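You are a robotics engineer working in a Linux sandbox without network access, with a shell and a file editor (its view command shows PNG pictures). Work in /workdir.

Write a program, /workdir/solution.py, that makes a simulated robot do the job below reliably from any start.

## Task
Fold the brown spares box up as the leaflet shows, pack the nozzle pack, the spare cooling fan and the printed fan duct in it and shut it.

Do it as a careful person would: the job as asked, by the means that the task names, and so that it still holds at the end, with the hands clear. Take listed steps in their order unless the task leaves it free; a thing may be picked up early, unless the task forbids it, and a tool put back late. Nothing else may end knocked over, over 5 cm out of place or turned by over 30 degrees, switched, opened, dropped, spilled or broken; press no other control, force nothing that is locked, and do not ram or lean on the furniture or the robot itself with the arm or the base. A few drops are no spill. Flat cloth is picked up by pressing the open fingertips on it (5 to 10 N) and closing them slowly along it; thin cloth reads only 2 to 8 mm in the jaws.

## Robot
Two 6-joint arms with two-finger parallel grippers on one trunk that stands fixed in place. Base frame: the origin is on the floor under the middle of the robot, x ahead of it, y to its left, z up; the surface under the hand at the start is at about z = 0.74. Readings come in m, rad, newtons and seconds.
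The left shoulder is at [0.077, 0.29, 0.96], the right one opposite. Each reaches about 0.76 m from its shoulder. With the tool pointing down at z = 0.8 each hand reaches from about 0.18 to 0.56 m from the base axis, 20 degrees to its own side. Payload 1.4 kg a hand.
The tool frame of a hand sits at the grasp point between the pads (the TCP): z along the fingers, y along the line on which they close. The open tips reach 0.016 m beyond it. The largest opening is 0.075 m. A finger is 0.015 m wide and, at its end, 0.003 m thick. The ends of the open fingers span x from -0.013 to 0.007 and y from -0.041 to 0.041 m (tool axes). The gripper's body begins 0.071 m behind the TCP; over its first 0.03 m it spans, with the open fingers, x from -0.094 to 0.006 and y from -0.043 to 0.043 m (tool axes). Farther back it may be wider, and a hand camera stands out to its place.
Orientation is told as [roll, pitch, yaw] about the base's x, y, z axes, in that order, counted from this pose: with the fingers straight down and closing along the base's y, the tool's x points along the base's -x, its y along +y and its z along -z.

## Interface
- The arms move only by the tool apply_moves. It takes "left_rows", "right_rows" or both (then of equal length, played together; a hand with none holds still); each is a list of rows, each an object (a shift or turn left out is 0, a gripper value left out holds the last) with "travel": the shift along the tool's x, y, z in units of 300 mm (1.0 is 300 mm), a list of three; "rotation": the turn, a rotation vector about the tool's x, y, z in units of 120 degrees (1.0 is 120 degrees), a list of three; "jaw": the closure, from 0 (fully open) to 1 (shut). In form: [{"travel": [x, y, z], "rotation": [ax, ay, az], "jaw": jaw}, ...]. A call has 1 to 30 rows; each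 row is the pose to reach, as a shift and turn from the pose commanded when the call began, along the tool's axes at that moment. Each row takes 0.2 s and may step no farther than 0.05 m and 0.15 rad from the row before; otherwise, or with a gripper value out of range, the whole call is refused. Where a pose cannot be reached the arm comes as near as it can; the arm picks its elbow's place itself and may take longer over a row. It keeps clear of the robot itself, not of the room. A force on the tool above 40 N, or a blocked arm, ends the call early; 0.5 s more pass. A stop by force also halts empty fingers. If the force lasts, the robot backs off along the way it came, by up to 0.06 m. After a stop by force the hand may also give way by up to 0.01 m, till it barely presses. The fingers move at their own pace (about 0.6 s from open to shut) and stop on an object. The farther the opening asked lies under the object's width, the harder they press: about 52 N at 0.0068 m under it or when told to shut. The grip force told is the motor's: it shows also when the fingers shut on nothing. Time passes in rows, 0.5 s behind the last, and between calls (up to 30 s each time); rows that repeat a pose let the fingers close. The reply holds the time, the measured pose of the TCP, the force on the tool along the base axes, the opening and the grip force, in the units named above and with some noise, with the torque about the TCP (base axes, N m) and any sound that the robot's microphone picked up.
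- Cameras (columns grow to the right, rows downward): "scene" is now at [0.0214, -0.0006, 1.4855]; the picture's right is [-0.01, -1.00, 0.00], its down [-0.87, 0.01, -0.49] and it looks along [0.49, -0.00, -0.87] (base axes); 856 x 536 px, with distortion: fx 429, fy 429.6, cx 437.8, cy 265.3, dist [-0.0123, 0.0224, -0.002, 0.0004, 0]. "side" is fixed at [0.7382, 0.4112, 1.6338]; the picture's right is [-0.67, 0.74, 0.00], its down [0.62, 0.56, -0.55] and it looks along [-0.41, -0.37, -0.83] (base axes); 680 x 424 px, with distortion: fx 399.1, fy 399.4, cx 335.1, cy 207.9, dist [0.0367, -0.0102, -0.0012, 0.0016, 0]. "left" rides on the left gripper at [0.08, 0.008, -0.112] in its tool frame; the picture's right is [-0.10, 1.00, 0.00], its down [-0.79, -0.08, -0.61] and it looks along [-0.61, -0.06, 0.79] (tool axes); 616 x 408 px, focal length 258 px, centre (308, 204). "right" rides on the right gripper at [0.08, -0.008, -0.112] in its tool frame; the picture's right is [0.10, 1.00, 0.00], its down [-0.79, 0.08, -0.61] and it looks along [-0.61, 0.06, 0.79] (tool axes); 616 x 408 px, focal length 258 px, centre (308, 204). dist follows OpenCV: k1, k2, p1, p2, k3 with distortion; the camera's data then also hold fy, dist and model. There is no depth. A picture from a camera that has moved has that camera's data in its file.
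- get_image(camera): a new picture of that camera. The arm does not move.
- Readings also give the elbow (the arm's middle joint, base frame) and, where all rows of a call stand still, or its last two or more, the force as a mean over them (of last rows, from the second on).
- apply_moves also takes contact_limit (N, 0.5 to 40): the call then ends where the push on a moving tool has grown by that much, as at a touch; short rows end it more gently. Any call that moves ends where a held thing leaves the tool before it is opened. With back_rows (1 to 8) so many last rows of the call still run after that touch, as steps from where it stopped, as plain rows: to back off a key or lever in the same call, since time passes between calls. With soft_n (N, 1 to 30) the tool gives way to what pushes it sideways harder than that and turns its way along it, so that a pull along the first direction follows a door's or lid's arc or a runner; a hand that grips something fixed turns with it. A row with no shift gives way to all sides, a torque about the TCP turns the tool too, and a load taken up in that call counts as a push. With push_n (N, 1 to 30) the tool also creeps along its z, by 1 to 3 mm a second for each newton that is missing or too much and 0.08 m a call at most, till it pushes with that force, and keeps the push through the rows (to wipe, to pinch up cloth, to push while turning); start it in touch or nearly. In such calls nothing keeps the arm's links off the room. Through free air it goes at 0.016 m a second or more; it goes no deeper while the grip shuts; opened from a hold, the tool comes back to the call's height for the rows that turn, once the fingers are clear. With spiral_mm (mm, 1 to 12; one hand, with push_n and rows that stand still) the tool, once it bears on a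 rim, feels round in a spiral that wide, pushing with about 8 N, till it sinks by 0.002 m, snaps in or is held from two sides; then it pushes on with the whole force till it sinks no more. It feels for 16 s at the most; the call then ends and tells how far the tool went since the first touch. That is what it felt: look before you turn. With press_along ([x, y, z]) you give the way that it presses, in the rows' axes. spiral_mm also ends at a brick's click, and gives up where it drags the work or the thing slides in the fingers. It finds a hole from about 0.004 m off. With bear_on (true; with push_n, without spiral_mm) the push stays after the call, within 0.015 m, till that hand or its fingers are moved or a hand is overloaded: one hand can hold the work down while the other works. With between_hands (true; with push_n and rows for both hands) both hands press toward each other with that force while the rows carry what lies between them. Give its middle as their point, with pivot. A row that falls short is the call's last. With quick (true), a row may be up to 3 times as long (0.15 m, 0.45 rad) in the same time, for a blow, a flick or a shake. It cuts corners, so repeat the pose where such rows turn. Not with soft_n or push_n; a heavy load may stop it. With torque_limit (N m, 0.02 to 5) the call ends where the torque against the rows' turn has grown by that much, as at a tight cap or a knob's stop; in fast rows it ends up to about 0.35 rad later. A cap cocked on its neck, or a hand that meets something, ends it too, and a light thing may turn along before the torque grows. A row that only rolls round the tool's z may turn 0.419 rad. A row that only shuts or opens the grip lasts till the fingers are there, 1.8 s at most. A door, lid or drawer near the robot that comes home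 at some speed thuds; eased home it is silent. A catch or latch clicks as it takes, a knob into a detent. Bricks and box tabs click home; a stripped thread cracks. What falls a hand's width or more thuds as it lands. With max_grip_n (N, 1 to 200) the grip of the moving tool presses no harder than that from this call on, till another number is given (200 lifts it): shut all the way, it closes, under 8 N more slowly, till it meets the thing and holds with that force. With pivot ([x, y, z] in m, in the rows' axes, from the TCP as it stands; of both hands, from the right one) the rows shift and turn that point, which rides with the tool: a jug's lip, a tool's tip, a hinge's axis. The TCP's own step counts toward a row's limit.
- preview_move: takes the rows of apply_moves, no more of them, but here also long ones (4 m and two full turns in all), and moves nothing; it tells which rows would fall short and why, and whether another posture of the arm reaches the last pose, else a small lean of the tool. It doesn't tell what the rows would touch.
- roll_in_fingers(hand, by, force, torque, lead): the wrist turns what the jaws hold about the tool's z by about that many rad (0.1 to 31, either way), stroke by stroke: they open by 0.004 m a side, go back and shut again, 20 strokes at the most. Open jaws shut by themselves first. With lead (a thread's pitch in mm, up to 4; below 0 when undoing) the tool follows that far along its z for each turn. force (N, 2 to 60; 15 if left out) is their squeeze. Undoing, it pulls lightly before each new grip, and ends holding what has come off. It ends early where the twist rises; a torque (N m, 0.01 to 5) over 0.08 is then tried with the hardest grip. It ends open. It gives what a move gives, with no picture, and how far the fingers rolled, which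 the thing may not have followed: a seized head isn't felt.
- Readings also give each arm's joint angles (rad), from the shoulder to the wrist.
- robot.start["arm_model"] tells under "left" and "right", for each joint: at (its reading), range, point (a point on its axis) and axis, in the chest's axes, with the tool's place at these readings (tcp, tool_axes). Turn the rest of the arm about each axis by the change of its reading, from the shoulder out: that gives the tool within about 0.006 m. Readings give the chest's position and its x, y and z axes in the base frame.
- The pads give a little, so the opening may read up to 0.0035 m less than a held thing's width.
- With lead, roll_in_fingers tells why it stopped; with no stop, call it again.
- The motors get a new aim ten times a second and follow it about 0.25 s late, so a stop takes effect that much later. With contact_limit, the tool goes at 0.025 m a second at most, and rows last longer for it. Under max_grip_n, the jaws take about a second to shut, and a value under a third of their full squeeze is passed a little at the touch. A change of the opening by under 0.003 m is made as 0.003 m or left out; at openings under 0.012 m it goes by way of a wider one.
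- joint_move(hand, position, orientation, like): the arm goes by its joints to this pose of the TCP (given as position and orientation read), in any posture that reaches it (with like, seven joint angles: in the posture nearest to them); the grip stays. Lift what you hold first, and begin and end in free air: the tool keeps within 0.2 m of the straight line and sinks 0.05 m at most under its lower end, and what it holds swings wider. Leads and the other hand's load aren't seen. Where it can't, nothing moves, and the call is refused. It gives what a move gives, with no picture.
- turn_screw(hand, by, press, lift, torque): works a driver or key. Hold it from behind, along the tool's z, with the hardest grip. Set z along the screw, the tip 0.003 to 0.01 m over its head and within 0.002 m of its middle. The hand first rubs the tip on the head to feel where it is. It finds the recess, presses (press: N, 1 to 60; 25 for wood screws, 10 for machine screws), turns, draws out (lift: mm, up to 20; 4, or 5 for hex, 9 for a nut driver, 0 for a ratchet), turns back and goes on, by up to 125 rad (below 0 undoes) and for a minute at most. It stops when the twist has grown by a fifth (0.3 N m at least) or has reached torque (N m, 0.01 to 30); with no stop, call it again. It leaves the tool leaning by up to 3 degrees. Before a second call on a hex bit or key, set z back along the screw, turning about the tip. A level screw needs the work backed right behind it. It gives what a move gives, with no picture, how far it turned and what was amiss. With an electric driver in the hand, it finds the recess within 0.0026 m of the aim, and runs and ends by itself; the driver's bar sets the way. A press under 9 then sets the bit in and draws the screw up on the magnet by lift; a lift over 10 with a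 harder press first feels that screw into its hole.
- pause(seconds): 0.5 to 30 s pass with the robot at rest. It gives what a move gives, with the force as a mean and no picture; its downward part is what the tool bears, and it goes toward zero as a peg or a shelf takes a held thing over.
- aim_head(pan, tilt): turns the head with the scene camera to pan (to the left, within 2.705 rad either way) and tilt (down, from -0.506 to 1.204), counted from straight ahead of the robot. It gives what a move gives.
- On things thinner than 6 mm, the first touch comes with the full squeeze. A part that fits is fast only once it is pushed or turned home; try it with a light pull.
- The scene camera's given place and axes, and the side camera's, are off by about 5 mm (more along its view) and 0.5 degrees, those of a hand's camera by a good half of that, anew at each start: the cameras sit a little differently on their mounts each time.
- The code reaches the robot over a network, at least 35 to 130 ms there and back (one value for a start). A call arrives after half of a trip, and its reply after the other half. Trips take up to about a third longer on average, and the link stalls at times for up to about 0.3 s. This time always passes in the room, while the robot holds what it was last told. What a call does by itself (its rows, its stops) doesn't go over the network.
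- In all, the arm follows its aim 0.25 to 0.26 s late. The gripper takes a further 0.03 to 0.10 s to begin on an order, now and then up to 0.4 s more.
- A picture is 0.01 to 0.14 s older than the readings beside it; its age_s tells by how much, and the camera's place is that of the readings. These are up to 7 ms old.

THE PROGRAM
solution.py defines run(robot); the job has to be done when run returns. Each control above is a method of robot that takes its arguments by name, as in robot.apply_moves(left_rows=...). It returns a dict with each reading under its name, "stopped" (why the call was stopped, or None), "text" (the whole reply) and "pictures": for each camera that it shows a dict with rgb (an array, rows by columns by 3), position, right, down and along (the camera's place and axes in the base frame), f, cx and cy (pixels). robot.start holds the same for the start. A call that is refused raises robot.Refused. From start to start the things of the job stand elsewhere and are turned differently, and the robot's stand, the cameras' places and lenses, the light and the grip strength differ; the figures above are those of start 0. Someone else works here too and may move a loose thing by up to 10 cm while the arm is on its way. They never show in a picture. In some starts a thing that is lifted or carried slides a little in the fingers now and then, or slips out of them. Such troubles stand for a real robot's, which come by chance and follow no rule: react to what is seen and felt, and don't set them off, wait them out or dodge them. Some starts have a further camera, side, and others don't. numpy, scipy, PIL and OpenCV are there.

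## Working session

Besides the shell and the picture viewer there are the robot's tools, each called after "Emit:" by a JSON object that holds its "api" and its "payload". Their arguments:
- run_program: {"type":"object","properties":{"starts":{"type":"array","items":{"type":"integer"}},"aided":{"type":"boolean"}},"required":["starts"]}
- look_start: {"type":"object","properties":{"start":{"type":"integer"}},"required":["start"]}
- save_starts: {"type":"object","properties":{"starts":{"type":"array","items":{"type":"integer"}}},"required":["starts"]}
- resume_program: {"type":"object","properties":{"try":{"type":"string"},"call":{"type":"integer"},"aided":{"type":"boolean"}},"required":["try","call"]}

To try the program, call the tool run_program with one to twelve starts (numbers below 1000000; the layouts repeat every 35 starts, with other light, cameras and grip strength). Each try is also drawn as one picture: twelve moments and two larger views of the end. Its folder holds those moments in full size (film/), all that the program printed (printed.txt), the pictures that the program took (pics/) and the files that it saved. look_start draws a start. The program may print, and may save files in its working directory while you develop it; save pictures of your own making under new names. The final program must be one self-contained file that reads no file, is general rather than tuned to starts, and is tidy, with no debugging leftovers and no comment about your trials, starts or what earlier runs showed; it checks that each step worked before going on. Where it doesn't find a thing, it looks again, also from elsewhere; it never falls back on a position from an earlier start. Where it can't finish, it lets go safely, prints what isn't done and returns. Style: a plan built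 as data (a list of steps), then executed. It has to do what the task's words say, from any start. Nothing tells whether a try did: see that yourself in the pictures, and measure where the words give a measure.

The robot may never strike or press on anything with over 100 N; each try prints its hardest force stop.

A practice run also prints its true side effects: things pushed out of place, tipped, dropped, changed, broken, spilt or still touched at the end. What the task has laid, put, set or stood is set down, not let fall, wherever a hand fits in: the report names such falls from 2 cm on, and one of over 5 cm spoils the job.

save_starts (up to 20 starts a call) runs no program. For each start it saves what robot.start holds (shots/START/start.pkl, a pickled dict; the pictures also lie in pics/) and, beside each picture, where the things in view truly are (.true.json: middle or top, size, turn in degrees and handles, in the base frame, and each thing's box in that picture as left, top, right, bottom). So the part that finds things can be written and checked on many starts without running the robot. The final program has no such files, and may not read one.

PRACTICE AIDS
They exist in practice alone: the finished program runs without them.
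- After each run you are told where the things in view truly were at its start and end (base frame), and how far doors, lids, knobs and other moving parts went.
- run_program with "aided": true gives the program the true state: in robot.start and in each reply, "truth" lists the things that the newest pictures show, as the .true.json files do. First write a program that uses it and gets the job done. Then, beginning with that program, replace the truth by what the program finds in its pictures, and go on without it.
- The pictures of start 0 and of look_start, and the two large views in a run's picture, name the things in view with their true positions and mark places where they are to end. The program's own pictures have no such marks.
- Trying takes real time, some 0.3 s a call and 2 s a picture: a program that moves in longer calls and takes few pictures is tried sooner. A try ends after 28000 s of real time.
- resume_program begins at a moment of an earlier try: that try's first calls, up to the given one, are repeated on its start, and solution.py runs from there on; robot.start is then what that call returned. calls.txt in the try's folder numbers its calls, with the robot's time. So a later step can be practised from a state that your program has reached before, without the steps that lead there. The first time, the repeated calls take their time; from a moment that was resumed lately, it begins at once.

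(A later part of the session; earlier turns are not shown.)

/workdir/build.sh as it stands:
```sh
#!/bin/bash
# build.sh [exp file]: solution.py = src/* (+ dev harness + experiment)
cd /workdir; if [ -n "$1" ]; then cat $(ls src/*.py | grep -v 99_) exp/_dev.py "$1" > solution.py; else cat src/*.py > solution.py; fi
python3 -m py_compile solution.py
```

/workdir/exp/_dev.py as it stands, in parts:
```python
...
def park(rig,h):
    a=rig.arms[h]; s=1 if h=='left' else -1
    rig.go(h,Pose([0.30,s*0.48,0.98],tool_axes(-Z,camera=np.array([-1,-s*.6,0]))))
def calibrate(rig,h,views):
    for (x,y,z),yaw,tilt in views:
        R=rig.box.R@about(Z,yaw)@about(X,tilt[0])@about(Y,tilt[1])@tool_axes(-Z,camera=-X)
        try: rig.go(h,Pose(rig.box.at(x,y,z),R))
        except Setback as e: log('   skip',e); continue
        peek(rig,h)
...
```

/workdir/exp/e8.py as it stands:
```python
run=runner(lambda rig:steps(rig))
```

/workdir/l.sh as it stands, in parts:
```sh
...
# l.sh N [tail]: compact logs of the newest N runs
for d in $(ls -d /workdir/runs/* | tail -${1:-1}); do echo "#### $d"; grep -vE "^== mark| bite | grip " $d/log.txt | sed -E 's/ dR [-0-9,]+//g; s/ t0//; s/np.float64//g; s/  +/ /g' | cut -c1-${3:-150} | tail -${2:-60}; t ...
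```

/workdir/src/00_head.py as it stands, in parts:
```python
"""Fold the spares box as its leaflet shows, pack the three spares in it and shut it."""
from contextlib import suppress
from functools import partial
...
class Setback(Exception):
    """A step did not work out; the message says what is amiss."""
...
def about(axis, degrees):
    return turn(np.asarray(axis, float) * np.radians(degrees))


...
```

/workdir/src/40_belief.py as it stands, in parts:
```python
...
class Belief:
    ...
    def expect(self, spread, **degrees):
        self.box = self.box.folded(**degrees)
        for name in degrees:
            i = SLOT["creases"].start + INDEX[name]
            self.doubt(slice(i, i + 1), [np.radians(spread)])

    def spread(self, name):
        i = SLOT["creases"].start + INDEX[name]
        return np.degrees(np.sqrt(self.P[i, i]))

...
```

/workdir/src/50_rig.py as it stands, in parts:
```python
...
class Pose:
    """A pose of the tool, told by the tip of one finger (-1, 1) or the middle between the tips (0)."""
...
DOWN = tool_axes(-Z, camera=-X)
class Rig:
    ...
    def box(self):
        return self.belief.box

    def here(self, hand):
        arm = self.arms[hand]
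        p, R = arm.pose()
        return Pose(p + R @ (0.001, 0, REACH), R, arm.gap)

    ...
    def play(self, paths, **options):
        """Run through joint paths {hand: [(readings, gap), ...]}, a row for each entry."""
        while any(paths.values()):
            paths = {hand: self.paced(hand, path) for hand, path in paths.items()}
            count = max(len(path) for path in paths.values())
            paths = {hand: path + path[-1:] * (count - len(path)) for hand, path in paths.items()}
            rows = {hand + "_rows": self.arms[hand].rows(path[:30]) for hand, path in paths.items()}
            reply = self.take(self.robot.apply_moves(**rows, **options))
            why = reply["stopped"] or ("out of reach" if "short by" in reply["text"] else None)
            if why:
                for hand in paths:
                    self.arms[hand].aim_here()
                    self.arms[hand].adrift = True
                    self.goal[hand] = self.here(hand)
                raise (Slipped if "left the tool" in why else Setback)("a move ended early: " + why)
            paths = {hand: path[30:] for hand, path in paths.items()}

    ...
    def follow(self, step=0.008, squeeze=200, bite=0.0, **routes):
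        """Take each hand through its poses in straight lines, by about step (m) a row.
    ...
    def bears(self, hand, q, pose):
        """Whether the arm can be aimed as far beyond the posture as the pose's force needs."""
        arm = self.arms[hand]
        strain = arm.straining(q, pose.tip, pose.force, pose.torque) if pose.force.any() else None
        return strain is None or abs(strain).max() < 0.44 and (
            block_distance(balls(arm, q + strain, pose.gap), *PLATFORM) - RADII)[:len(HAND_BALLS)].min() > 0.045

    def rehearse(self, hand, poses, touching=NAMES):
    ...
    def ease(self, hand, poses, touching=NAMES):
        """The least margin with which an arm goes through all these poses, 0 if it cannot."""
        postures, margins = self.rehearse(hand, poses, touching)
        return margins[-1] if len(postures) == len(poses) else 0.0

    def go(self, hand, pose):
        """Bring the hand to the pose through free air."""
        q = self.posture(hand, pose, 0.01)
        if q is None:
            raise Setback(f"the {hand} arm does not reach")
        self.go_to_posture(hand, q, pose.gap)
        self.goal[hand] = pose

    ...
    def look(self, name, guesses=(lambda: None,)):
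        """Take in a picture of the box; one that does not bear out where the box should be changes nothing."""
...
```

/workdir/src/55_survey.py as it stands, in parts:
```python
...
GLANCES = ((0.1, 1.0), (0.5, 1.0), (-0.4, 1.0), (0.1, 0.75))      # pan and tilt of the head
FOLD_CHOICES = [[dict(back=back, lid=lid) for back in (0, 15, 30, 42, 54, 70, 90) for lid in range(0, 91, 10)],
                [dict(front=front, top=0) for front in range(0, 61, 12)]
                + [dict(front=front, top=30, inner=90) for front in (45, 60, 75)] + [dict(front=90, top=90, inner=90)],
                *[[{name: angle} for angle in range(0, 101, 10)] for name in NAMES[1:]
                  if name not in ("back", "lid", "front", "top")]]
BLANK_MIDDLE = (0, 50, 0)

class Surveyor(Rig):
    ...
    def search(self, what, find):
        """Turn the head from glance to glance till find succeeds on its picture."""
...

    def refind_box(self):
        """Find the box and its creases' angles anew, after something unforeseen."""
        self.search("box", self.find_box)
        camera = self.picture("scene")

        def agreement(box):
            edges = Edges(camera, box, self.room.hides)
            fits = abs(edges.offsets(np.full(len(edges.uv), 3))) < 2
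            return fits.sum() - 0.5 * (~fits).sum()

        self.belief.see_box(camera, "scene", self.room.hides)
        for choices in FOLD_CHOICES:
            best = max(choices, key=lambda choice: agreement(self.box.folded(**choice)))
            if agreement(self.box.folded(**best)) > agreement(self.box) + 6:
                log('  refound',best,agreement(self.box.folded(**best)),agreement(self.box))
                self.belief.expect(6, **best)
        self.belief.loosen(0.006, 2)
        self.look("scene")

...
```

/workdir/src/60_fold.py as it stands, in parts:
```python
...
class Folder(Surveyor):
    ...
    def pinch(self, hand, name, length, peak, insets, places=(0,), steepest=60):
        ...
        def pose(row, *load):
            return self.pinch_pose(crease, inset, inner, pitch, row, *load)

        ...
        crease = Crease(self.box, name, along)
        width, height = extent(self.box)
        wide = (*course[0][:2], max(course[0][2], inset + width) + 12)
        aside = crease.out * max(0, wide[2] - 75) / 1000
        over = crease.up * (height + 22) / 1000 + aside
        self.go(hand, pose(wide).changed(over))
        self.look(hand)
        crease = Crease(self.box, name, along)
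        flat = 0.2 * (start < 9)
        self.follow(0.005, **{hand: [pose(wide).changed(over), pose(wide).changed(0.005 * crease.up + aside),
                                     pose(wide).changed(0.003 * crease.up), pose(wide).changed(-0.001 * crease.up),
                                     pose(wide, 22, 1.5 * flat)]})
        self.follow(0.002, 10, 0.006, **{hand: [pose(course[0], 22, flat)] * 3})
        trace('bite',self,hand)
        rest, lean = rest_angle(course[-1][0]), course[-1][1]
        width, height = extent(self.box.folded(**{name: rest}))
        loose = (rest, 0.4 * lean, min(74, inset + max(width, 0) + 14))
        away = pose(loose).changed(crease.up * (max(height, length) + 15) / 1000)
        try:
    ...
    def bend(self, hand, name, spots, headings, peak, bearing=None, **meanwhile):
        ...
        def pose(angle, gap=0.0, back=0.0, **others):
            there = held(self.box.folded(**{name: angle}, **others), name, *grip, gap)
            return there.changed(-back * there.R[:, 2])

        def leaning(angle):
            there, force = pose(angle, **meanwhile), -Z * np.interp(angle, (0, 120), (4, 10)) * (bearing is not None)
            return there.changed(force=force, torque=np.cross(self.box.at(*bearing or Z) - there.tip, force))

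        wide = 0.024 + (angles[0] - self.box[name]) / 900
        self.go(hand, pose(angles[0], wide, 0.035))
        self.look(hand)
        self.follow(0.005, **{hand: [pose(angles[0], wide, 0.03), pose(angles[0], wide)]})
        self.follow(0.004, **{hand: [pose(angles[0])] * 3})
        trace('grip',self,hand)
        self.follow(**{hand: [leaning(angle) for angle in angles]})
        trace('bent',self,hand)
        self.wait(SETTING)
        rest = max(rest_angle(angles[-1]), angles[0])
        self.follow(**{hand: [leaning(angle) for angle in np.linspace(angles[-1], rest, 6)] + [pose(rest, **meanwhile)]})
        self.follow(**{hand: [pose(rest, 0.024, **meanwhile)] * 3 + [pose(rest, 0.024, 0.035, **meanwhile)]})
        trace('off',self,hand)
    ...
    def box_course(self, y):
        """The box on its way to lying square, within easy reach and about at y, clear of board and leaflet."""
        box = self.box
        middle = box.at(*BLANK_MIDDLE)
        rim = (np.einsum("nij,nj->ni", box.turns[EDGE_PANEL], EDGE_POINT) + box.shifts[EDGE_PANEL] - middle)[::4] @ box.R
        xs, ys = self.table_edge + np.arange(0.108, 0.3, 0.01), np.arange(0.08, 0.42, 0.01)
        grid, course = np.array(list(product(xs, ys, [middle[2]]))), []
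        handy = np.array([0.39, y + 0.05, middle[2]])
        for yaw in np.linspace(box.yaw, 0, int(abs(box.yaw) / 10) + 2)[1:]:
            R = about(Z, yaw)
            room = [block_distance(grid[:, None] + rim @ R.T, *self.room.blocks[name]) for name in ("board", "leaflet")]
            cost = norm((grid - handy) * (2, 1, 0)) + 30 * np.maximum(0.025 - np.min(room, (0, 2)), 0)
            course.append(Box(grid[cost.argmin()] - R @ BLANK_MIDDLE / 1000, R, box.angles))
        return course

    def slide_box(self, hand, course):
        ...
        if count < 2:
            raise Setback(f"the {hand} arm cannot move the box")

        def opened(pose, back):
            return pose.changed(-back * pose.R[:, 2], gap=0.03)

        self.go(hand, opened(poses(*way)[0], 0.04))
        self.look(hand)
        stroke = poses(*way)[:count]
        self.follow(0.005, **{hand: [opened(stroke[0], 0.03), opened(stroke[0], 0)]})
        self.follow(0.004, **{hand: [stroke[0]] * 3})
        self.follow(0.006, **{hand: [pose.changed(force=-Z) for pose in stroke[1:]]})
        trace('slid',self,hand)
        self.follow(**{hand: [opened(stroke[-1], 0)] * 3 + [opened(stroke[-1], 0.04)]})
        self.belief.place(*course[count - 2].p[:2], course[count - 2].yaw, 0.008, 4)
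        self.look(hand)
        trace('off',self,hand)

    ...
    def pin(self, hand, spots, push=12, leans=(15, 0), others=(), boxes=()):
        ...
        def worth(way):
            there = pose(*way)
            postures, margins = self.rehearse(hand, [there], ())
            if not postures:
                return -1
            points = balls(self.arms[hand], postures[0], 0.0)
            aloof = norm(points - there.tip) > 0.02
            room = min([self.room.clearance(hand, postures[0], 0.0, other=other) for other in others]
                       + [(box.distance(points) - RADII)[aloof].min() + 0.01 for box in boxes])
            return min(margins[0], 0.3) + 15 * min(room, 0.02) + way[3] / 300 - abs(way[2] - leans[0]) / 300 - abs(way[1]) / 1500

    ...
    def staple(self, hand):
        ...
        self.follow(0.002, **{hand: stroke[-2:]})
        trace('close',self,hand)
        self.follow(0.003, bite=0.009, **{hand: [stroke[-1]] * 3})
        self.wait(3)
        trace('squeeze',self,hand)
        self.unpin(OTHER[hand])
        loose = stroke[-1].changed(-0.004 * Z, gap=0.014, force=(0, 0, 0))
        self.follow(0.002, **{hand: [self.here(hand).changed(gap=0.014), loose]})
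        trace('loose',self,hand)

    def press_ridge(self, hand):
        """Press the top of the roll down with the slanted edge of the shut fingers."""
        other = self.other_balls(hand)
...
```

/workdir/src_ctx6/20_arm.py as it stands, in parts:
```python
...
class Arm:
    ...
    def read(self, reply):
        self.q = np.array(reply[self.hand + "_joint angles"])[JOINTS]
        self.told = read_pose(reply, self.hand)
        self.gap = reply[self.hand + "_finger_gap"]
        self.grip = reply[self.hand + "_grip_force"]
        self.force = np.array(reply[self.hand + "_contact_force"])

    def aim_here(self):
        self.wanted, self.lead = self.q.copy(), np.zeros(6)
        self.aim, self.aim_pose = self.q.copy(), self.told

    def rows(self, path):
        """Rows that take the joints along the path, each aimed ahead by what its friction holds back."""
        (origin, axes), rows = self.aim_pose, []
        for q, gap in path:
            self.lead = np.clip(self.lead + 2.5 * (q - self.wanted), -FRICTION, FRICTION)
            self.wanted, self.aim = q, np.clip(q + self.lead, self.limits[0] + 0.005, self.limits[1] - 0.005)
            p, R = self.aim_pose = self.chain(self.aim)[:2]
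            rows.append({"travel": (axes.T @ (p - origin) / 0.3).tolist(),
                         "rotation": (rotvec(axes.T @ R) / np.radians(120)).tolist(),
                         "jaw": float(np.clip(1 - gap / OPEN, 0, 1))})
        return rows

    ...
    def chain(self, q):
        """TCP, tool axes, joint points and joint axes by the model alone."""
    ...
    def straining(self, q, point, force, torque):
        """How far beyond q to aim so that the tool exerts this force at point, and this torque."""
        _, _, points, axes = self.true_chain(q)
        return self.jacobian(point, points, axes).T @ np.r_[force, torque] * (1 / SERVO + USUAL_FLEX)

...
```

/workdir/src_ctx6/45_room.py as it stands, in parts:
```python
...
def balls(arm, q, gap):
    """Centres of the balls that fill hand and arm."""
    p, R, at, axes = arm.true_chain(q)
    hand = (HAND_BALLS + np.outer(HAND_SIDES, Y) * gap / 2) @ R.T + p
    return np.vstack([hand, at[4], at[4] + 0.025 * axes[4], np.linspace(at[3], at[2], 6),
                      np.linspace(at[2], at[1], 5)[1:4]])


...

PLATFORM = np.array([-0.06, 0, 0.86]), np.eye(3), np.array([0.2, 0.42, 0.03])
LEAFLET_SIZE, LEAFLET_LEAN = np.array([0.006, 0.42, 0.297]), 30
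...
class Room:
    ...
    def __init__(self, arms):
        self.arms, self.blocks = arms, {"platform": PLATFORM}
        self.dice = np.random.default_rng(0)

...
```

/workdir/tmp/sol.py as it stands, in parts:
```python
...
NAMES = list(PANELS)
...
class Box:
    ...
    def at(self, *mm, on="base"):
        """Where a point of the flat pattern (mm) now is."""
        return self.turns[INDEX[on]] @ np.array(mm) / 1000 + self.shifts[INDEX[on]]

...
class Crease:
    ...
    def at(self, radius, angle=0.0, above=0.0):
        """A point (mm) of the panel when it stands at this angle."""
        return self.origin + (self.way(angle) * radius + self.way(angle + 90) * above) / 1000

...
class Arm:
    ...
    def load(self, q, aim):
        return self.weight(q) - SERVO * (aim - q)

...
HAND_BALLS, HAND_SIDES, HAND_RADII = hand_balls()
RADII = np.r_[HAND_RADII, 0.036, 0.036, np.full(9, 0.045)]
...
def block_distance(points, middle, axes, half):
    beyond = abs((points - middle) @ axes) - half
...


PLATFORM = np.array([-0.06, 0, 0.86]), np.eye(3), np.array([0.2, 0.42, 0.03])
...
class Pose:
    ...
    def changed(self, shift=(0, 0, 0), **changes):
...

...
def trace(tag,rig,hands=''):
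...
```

```bash
cd /workdir && cat runs/062*/log.txt; python3 - <<'E'
import pickle,re,collections,sys
sys.path.insert(0,'dev')
from dry import *
D=pickle.load(open(glob.glob('runs/062*')[0]+'/body.pkl','rb'))
print(collections.Counter(re.sub(r'[-\d.]+','#',t)[:200] for q,B,t in D).most_common(8))
n=len(HAND_BALLS)
hit=np.array(['body' in t for q,B,t in D]); ok=np.array(['short' not in t for q,B,t in D])
d=np.array([(block_distance(B,*PLATFORM)-RADII) for q,B,t in D])
for nm,sl in (('hand',slice(0,n)),('wrist',slice(n,n+2)),('fore',slice(n+2,n+8)),('upper',slice(n+8,None))):
    m=d[:,sl].min(1); print(nm,'hit',np.percentile(m[hit],[0,50,90,100]).round(3),'ok',np.percentile(m[ok],[0,10,50]).round(3))
E
```

```text
[('every row is in reach', 283), ("left hand would fall short: row # (row #: the arm would meet the robot's body; short by # m and # rad; no clear posture reaches the last pose from here; it does with the tool turned by [#, #, #] rad a", 80), ("left hand would fall short: row # (row #: the arm would meet the robot's body; short by # m and # rad; another posture of the arm reaches the last pose)", 32), ("left hand would fall short: row # (row #: the arm would meet the robot's body; short by # m and # rad; no clear posture reaches the last pose from here)", 5)]
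hand hit [-0.009  0.036  0.077  0.107] ok [-0.004  0.045  0.105]
wrist hit [0.001 0.085 0.128 0.16 ] ok [0.038 0.108 0.186]
fore hit [-0.007  0.042  0.093  0.141] ok [-0.006  0.055  0.144]
upper hit [0.047 0.072 0.087 0.091] ok [0.025 0.048 0.066]cat: 'runs/062*/log.txt': No such file or directory
```

```bash
cd /workdir && python3 - <<'E'
import pickle,re,collections,sys
sys.path.insert(0,'dev')
from dry import *
from scipy.optimize import differential_evolution as de
D=pickle.load(open(glob.glob('runs/062*')[0]+'/body.pkl','rb'))
n=len(HAND_BALLS)
hit=np.array(['body' in t for q,B,t in D]); B=np.array([b for q,b,t in D])
def dist(v):
    x1,y1,z0,z1,x2,y2=v
    a=block_distance(B,np.array([x1-.3,0,(z0+z1)/2]),np.eye(3),np.array([.3,y1,(z1-z0)/2]))
    b=block_distance(B,np.array([x2-.3,0,.4]),np.eye(3),np.array([.3,y2,.4]))
    return (np.minimum(a,b)-RADII)[:,:n+7].min(1)
def cost(v):
    d=dist(v); return np.log1p(np.exp(np.where(hit,d,-d)/.004)).sum()
r=de(cost,[(.05,.25),(.2,.6),(.6,.86),(.87,.95),(0,.25),(0.02,.5)],maxiter=40,popsize=10,seed=1,polish=False)
print(r.x.round(3),r.fun); d=dist(r.x); print('hit',np.percentile(d[hit],[0,50,90,97,100]).round(3),'ok',np.percentile(d[~hit],[0,3,10,50]).round(3))
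for i in np.argsort(-np.where(hit,d,-1))[:6]:
    k=B[i][:,0].argmin(); print(d[i].round(3),D[i][0].round(2),k,B[i][k].round(3),B[i][0].round(3),D[i][2][70:130])
E
```

```text
[0.162 0.368 0.747 0.87  0.141 0.419] 19.252303518698774
hit [-0.082 -0.023 -0.007 -0.     0.005] ok [-0.008  0.004  0.011  0.046]
0.005 [ 0.68  0.58  2.65 -0.36  2.04  1.48] 101 [0.104 0.264 1.015] [0.316 0.137 0.689] 's body; short by 0.04 m and 0.175 rad; another posture of t
0.001 [-0.46  0.63  2.6  -0.29  0.91  0.21] 101 [0.113 0.326 1.013] [0.313 0.259 0.731] 's body; short by 0.025 m and 0.105 rad; no clear posture re
0.0 [0.69 0.54 2.32 0.46 1.72 1.58] 101 [0.102 0.266 1.017] [0.256 0.111 0.703] 's body; short by 0.027 m and 0.105 rad; no clear posture re
-0.0 [ 0.65  0.53  2.72 -0.77  1.56  1.45] 101 [0.103 0.267 1.017] [0.317 0.034 0.753] 's body; short by 0.033 m and 0.157 rad; no clear posture re
-0.0 [-0.17  0.65  2.83 -0.74  1.59  0.63] 101 [0.119 0.31  1.013] [0.305 0.284 0.676] 's body; short by 0.06 m and 0.192 rad; another posture of t
-0.001 [ 1.09  1.05  2.06 -0.22  2.21  0.36] 101 [0.096 0.231 0.992] [0.276 0.026 0.594] 's body; short by 0.01 m and 0.035 rad; no clear posture rea
```

```bash
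cd /workdir && python3 - <<'E'
import re
def sub(f,a,b,c=1):
    s=open('src/'+f).read(); assert a in s,(f,a); open('src/'+f,'w').write(s.replace(a,b) if c==0 else s.replace(a,b,c))
sub('45_room.py','PLATFORM = np.array([-0.06, 0, 0.86]), np.eye(3), np.array([0.2, 0.42, 0.03])','TRUNK = np.array([-0.037, 0, 0.437]), np.eye(3), np.array([0.2, 0.42, 0.437])')
sub('45_room.py','{"platform": PLATFORM}','{"trunk": TRUNK}')
sub('50_rig.py','''        strain = arm.straining(q, pose.tip, pose.force, pose.torque) if pose.force.any() else None
        return strain is None or abs(strain).max() < 0.44 and (
            block_distance(balls(arm, q + strain, pose.gap), *PLATFORM) - RADII)[:len(HAND_BALLS)].min() > 0.045
''','''        if not pose.force.any():
            return True
        strain = arm.straining(q, pose.tip, pose.force, pose.torque)
        room = block_distance(balls(arm, q + strain, pose.gap), *TRUNK) - RADII
        return abs(strain).max() < 0.44 and room.min() > 0.005
''')
sub('20_arm.py','''        (origin, axes), rows = self.aim_pose, []
''','''        (origin, axes), rows, self.aims = self.aim_pose, [], []
''')
sub('20_arm.py','''            p, R = self.aim_pose = self.chain(self.aim)[:2]
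''','''            p, R = self.aim_pose = self.chain(self.aim)[:2]
            self.aims.append((self.wanted, self.aim, self.aim_pose))
''')
sub('50_rig.py','''            why = reply["stopped"] or ("out of reach" if "short by" in reply["text"] else None)
            if why:
                for hand in paths:
                    self.arms[hand].aim_here()
                    self.arms[hand].adrift = True
                    self.goal[hand] = self.here(hand)
                raise (Slipped if "left the tool" in why else Setback)("a move ended early: " + why)
''','''            short = re.search(r"row (\\d+)[^(]*short by", reply["text"])
            if reply["stopped"] and not short:
                for hand, arm in self.arms.items():
                    arm.aim_here()
                    arm.adrift, self.goal[hand] = True, self.here(hand)
                raise (Slipped if "left the tool" in reply["stopped"] else Setback)(reply["stopped"])
            if short:
                for hand in paths:
                    arm = self.arms[hand]
                    arm.wanted, arm.aim, arm.aim_pose = arm.aims[min(int(short[1]), len(arm.aims)) - 1]
                    arm.adrift, self.goal[hand] = True, self.here(hand)
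                raise Setback("a move fell short")
''')
sub('00_head.py','from contextlib import suppress','import re\nfrom contextlib import suppress')
sub('60_fold.py','handy = np.array([0.39, y + 0.05','handy = np.array([0.41, y + 0.05')
# refind
s=open('src/55_survey.py').read()
a=s.index('    def refind_box'); b=s.index('    def calibrate')
s=s[:a]+'''    def view(self, hand="left"):
        """Bring a hand's camera to where it overlooks the whole box."""
        side, middle = 1 if hand == "left" else -1, self.box.at(0, 70, 0)
        poses = [Pose(middle + about(Z, -side * yaw) @ (-0.05, 0, 0.19), about(Z, -side * yaw) @ about(Y, pitch) @ DOWN)
                 for yaw, pitch in product((30, 45, 15), (-10, -25))]
        self.go(hand, max(poses, key=lambda pose: min(self.ease(hand, [pose], ()), 0.15)))

    def refind_box(self):
        """Find the box anew after something unforeseen, with the angles of the creases that were being bent."""
        self.search("box", self.find_box)
        unsure = [choices for choices in FOLD_CHOICES if all(self.belief.spread(name) > 20 for name in choices[0])]
        self.view()
        for choices in unsure[:1]:
            self.look("left", [partial(self.belief.expect, 8, **choice) for choice in choices])
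        self.look("left")
        self.park("left")

'''+s[b:]
a=s.index('FOLD_CHOICES ='); b=s.index('BLANK_MIDDLE =')
s=s[:a]+'''FOLD_CHOICES = [[dict(back=back, lid=lid) for back in (0, 24, 48, 70, 90) for lid in (0, 20, 45, 70, 90)],
                [dict(front=front, top=30, inner=90) for front in (45, 60, 75)] + [dict(front=90, top=90, inner=90)],
                *[[{name: angle} for angle in range(0, 101, 16)] for name in NAMES[1:]]]
'''+s[b:]
open('src/55_survey.py','w').write(s)
sub('40_belief.py','''    def spread(self, name):''','''    def unsettle(self, *names):
        """These creases are about to be bent, and may end at any angle."""
        self.expect(30, **{name: self.box[name] for name in names})

    def spread(self, name):''')
sub('60_fold.py','''        flat = 0.2 * (start < 9)
''','''        flat = 0.2 * (start < 9)
        self.belief.unsettle(name)
''')
sub('60_fold.py','''        self.follow(0.005, **{hand: [pose(angles[0], wide, 0.03), pose(angles[0], wide)]})
''','''        self.belief.unsettle(name)
        self.follow(0.005, **{hand: [pose(angles[0], wide, 0.03), pose(angles[0], wide)]})
''')
sub('60_fold.py','''        stroke = poses(*way)
        self.follow(**{hand: stroke[:2]})
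''','''        stroke = poses(*way)
        self.belief.unsettle("front", "top", "inner")
        self.follow(**{hand: stroke[:2]})
''')
E
grep -n "PLATFORM" src/*.py exp/_dev.py; ./build.sh exp/e8.py; python3 tmp/g1.py "[(.40,.21,0),(.41,.21,0),(.43,.21,0),(.448,.21,0)]"
```

```text
0.4 0.21 0: pinches 18 bends 4 pin=0.6 staple=0.53 press=0.6 back=0.63 pin=0.42 sweep=0.34 pin=0.34 sweep=0.49 pin=0.24 28s
0.41 0.21 0: pinches 18 bends 4 pin=0.6 staple=0.51 press=0.6 back=0.63 pin=0.42 sweep=0.34 pin=0.34 sweep=0.50 pin=0.24 28s
0.43 0.21 0: pinches 18 bends 4 pin=0.6 staple=0.48 press=0.6 back=0.63 pin=0.43 sweep=0.35 pin=0.34 sweep=0.51 pin=0.24 24s
0.448 0.21 0: pinches 18 bends 4 pin=0.6 staple=0.44 press=0.6 back=0.63 pin=0.42 sweep=0.35 pin=0.34 sweep=0.52 pin=0.24 26s
```

```bash
cd /workdir && cut -c1-200 runs/050_start0/log.txt | sed -E 's/ dR [-0-9,]+//g' | tail -32; cut -c1-200 runs/058_start0/log.txt | sed -E 's/ dR [-0-9,]+//g' | tail -26
```

```text
  pinch wingL start 45 inset 34 0 1 0 60 [159.  30.  16.]
    look 263 left 211/263 -0.4,0.5,0.1 
265 bite l:-52,184,1 e -4,2,-0 F -2,-2,24 g57/2 | box -1,0,1 y0 t0 wingL=50
266 bent l:-56,182,4 e -8,0,3 F -2,1,24 g13/11 | box -1,0,1 y0 t0 wingL=156
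268 off l:-48,184,58 e 0,2,1 F 3,-0,-2 g49/0 | box -1,0,1 y0 t0 wingL=93
    look 269 left 232/259 1.9,-1.4,0.0 
== mark wingL call 269 t=822
  pinch wingR start 0 inset 3 -10 -1 0 45 [50. 44. 42.]
    look 271 left 170/232 -1.5,0.0,-0.6 
273 bite l:83,174,-0 e 4,2,-2 F -3,0,19 g41/12 | box 1,-0,1 y-1 t0 
274 bent l:87,173,5 e 8,1,3 F 7,1,18 g37/3 | box -0,-0,1 y0 t0 wingR=46
276 off l:78,172,56 e -1,-0,-1 F 2,0,-2 g54/0 | box -2,-2,1 y0 t0 wingR=22
    look 277 left 187/243 4.5,1.3,0.3 
  pinch wingR start 22 inset 25 0 -1 0 50 [158.  50.  10.]
    look 279 left 186/226 -1.6,1.5,0.5 
281 bite l:57,183,1 e 0,1,-0 F 3,-0,22 g64/7 | box 1,-0,1 y-0 t0 
282 bent l:62,181,3 e 6,-1,1 F 4,2,17 g6/17 | box -1,-1,1 y1 t0 wingR=152
284 off l:57,181,57 e 1,-1,-0 F -1,0,-1 g40/0 | box -3,-2,1 y1 t0 wingR=91
    look 285 left 224/253 7.1,0.6,0.5 
  pinch wingR start 91 inset 45 0 1 0 60 [175.  30.   7.]
    look 287 left 120/143 -0.4,1.1,0.2 
289 bite l:38,182,2 e 1,-0,1 F 1,1,22 g54/0 | box 1,-0,1 y-0 t0 wingR=99
290 bent l:41,185,3 e 4,3,1 F 3,-2,21 g1/0 | box 1,1,1 y-0 t0 wingR=95
292 off l:38,181,58 e 1,-1,1 F 2,1,-3 g59/0 | box 4,3,1 y-3 t0 wingR=75
    look 293 left 154/179 -11.8,0.7,-0.0 
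  pinch wingR start 75 inset 45 0 1 0 60 [175.  30.   7.]
    look 295 left 129/150 0.6,-0.5,0.5 
297 bite l:39,181,1 e 2,-1,-0 F 2,0,20 g59/0 | box 0,1,1 y-1 t0 wingR=85
298 bent l:44,182,4 e 7,0,2 F 3,-1,19 g4/14 | box 0,2,1 y-1 t0 wingR=172
300 off l:38,180,56 e 1,-2,-0 F -1,-1,-1 g60/0 | box 0,2,1 y-1 t0 wingR=103
    look 301 left 151/184 0.3,1.9,-0.6 
== mark wingR call 301 t=939
    look 352 right 195/320 0.6,0.9,0.4 sideL=93/89 fearL=85/90 front=96/89
  tuck 63,61,91
358 flap -0.3,2.2,-1.1 l:1,31,71 e 1,0,2 F -0,2,4 g56/1 | r:0,-76,65 e 0,-4,-3 F -3,-4,-1 g0/36 | box 2,-0,-0 y-0 t0 flap=80 top=88 back=90 lid=65 front=89 inner=91 bearL=91 fear
363 flap -0.5,2.6,0.0 l:2,30,72 e 2,-1,3 F 1,3,3 g56/0 | r:1,-61,61 e 1,0,-3 F 4,1,-1 g0/36 | box 2,-0,-0 y-0 t0 flap=102
364 down l:2,30,69 e 2,2,6 F -1,3,6 g56/2 | r:1,-57,53 e 1,3,0 F 3,1,-1 g0/36 | box 2,-0,-0 y-0 t0 flap=108 lid=68
365 up l:2,29,71 e 2,1,8 F -2,4,8 g56/2 | r:-0,-61,57 e -0,-1,-6 F -0,-1,-2 g0/36 | box 3,-2,-0 y-0 t0 flap=106 lid=66
366 down l:2,29,69 e 2,1,9 F -2,4,10 g56/4 | r:0,-59,52 e 0,-1,-1 F 6,6,-3 g0/36 | box 3,-2,-0 y-0 t0 flap=108 lid=68
367 up l:2,28,70 e 2,0,10 F -2,3,9 g56/2 | r:-0,-61,56 e -0,-3,-7 F 7,6,-5 g0/36 | box 3,-3,-0 y-1 t0 lid=67
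368 down l:3,28,68 e 3,1,9 F -2,4,10 g56/3 | r:-0,-59,48 e -0,-3,-5 F 1,-1,-1 g0/36 | box 3,-3,-0 y-1 t0 lid=71
369 up l:2,29,65 e 2,2,6 F -1,4,7 g56/1 | r:-2,-61,58 e -2,-5,-5 F -0,-2,-2 g0/36 | box 3,-3,-0 y-1 t0 flap=106 back=89 lid=74
370 down l:4,29,60 e 4,2,1 F 1,3,6 g56/0 | r:-4,-63,47 e -4,-8,-6 F 2,-1,-2 g0/36 | box 3,-3,-0 y-1 t0 flap=98 back=87 lid=85
371 up l:3,29,59 e 3,2,0 F 1,1,6 g56/1 | r:-5,-64,57 e -5,-9,-6 F -3,-5,-2 g0/37 | box 3,-3,-0 y-1 t0 flap=92
== mark tucked call 371 t=1088
372 out l:0,30,51 e 0,4,-1 F 0,1,7 g56/2 | r:-2,-90,61 e -2,0,-1 F 2,2,-0 g0/36 | box -0,-3,-0 y-0 t0 lid=95 flap=84
373 home l:0,29,51 e 0,3,1 F -2,1,13 g57/3 | r:-2,-90,61 e -2,-0,-1 F 3,2,0 g0/36 | box -0,-3,-0 y-0 t0 
375 off l:-0,100,63 e 0,-0,-0 F -0,-1,-1 g56/0 | r:-2,-90,61 e -2,-0,-1 F 1,2,-0 g0/36 | box -0,-3,1 y-1 t0 
376 end box -0,-3,1 y-1 t0 
377 end box -0,-3,1 y-1 t0 
378 end box -0,-3,1 y-1 t0 
    look 381 scene 352/458  fearL=85/90 back=91/88 lid=86/95
```

```bash
cd /workdir && python3 - <<'E'
def sub(f,a,b,c=1):
    s=open('src/'+f).read(); assert a in s,(f,a); open('src/'+f,'w').write(s.replace(a,b) if c==0 else s.replace(a,b,c))
sub('60_fold.py','''        trace('loose',self,hand)
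''','''        trace('loose',self,hand)
        self.belief.expect(3, sideL=89, sideR=89, fearL=90, fearR=90)
        self.belief.expect(8, front=89, top=80, inner=98)
''')
sub('60_fold.py','''        there = pose(*way)
        self.follow(0.004, **{hand: [there.changed(0.012 * Z), there.changed(-0.002 * Z)]})
''','''        there = pose(*way)
        self.belief.unsettle("front", "top", "inner")
        self.follow(0.004, **{hand: [there.changed(0.012 * Z), there.changed(-0.002 * Z)]})
''')
E
cat > sub.py <<'E'
def sub(f,a,b,c=1):
    s=open('/workdir/src/'+f).read(); assert a in s,(f,a); open('/workdir/src/'+f,'w').write(s.replace(a,b) if c==0 else s.replace(a,b,c))
def between(f,a,b,new):
    s=open('/workdir/src/'+f).read(); i=s.index(a); j=s.index(b,i) if b else len(s); open('/workdir/src/'+f,'w').write(s[:i]+new+s[j:])
E
./build.sh exp/e8.py
```

```text
(no output)
```

Emit:
{"api": "run_program", "payload": {"starts": [0], "aided": true}}

```text
start 0: the program ran to its end; ended at 927 s after 361 calls; force stops 0; side effects: none; picture: runs/063_start0/film.png
truly, at the start (base frame, m): brown spares box middle [0.389, 0.134, 0.741], turned -5.0 degrees; nozzle pack middle [0.34, -0.228, 0.758], turned 111.0 degrees; brown spares box inside top [0.389, 0.136, 0.743], turned -5.0 degrees; spare cooling fan middle [0.499, -0.167, 0.759], turned 111.0 degrees; printed fan duct middle [0.42, -0.198, 0.759], turned 111.0 degrees; spares order board middle [0.424, -0.196, 0.744], turned 111.0 degrees; brown spares box left side middle [0.278, 0.144, 0.741], turned to -0.0 degrees (shut 90.0, open 0.0); brown spares box left front ear middle [0.27, 0.049, 0.741], turned to -0.0 degrees (shut 90.0, open 0.0); brown spares box left back ear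 middle [0.286, 0.237, 0.741], turned to 0.0 degrees (shut 90.0, open 0.0); brown spares box front wall middle [0.381, 0.041, 0.741], turned to -0.0 degrees (shut 90.0, open 0.0); brown spares box back wall middle [0.397, 0.228, 0.741], turned to -0.0 degrees (shut 90.0, open 0.0); brown spares box inner wall middle [0.376, -0.014, 0.741], turned to 0.0 degrees (shut 90.0, open 0.0); brown spares box wall top middle [0.379, 0.013, 0.741], turned to -0.0 degrees (shut 90.0, open 0.0); brown spares box left lid wing middle [0.305, 0.327, 0.741], turned to 0.0 degrees (shut 90.0, open 0.0); brown spares box right side middle [0.5, 0.125, 0.741], turned to -0.0 degrees (shut 90.0, open 0.0); brown spares box lid middle [0.404, 0.316, 0.741], turned to -0.0 degrees (shut 90.0, open 0.0)
truly, at the end (base frame, m): brown spares box middle [0.388, 0.078, 0.742], turned 4.0 degrees; nozzle pack middle [0.34, -0.228, 0.758], turned 111.0 degrees; brown spares box inside top [0.388, 0.08, 0.743], turned 4.0 degrees; spare cooling fan middle [0.499, -0.167, 0.759], turned 111.0 degrees; printed fan duct middle [0.42, -0.198, 0.759], turned 111.0 degrees; brown spares box right side middle [0.476, 0.084, 0.766], turned to 86.6 degrees (shut 90.0, open 0.0); brown spares box right front ear middle [0.451, 0.015, 0.768], turned to 87.5 degrees (shut 90.0, open 0.0); brown spares box right back ear middle [0.445, 0.148, 0.768], turned to 88.7 degrees (shut 90.0, open 0.0); brown spares box inner wall middle [0.393, 0.004, 0.791], turned to 82.6 degrees (shut 90.0, open 0.0); brown spares box wall top middle [0.394, -0.02, 0.784], turned to 35.0 degrees (shut 90.0, open 0.0); brown spares box front wall middle [0.393, -0.005, 0.761], turned to 53.5 degrees (shut 90.0, open 0.0);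 brown spares box back wall middle [0.383, 0.172, 0.742], turned to 0.1 degrees (shut 90.0, open 0.0); brown spares box left front ear middle [0.334, 0.007, 0.768], turned to 86.1 degrees (shut 90.0, open 0.0); brown spares box left back ear middle [0.324, 0.14, 0.767], turned to 90.9 degrees (shut 90.0, open 0.0); brown spares box left side middle [0.301, 0.073, 0.766], turned to 86.8 degrees (shut 90.0, open 0.0); brown spares box right lid wing middle [0.477, 0.27, 0.742], turned to 0.1 degrees (shut 90.0, open 0.0)
truly, parts that move: brown spares box left side turns from 90 (shut) to 0 (open) degrees: -0 at the start, -0 to 137.9 on the way, 86.8 at the end; brown spares box left front ear turns from 90 (shut) to 0 (open) degrees: -0 at the start, -6.9 to 152 on the way, 86.1 at the end; brown spares box left back ear turns from 90 (shut) to 0 (open) degrees: 0 at the start, -6.9 to 153.7 on the way, 90.9 at the end; brown spares box front wall turns from 90 (shut) to 0 (open) degrees: -0 at the start, -0.2 to 91.4 on the way, 53.5 at the end; brown spares box back wall turns from 90 (shut) to 0 (open) degrees: -0 at the start, -0.9 to 0.7 on the way, 0.1 at the end; brown spares box inner wall turns from 90 (shut) to 0 (open) degrees: 0 at the start, 0 to 155 on the way, 82.6 at the end; brown spares box wall top turns from 90 (shut) to 0 (open) degrees: -0 at the start, -0.2 to 70.5 on the way, 35 at the end; brown spares box left lid wing turns from 90 (shut) to 0 (open) degrees: 0 at the start, 0 to 0.1 on the way, 0.1 at the end
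raise one side: a move fell short
lay the box ready: the left arm does not reach
roll the front wall over till its tabs click: the box is not as it was thought to be
roll the front wall over till its tabs click: stopped in row 11 (right hand): the held thing left the tool; the commanded pose is now the measured one
roll the front wall over till its tabs click: the box is not as it was thought to be
```

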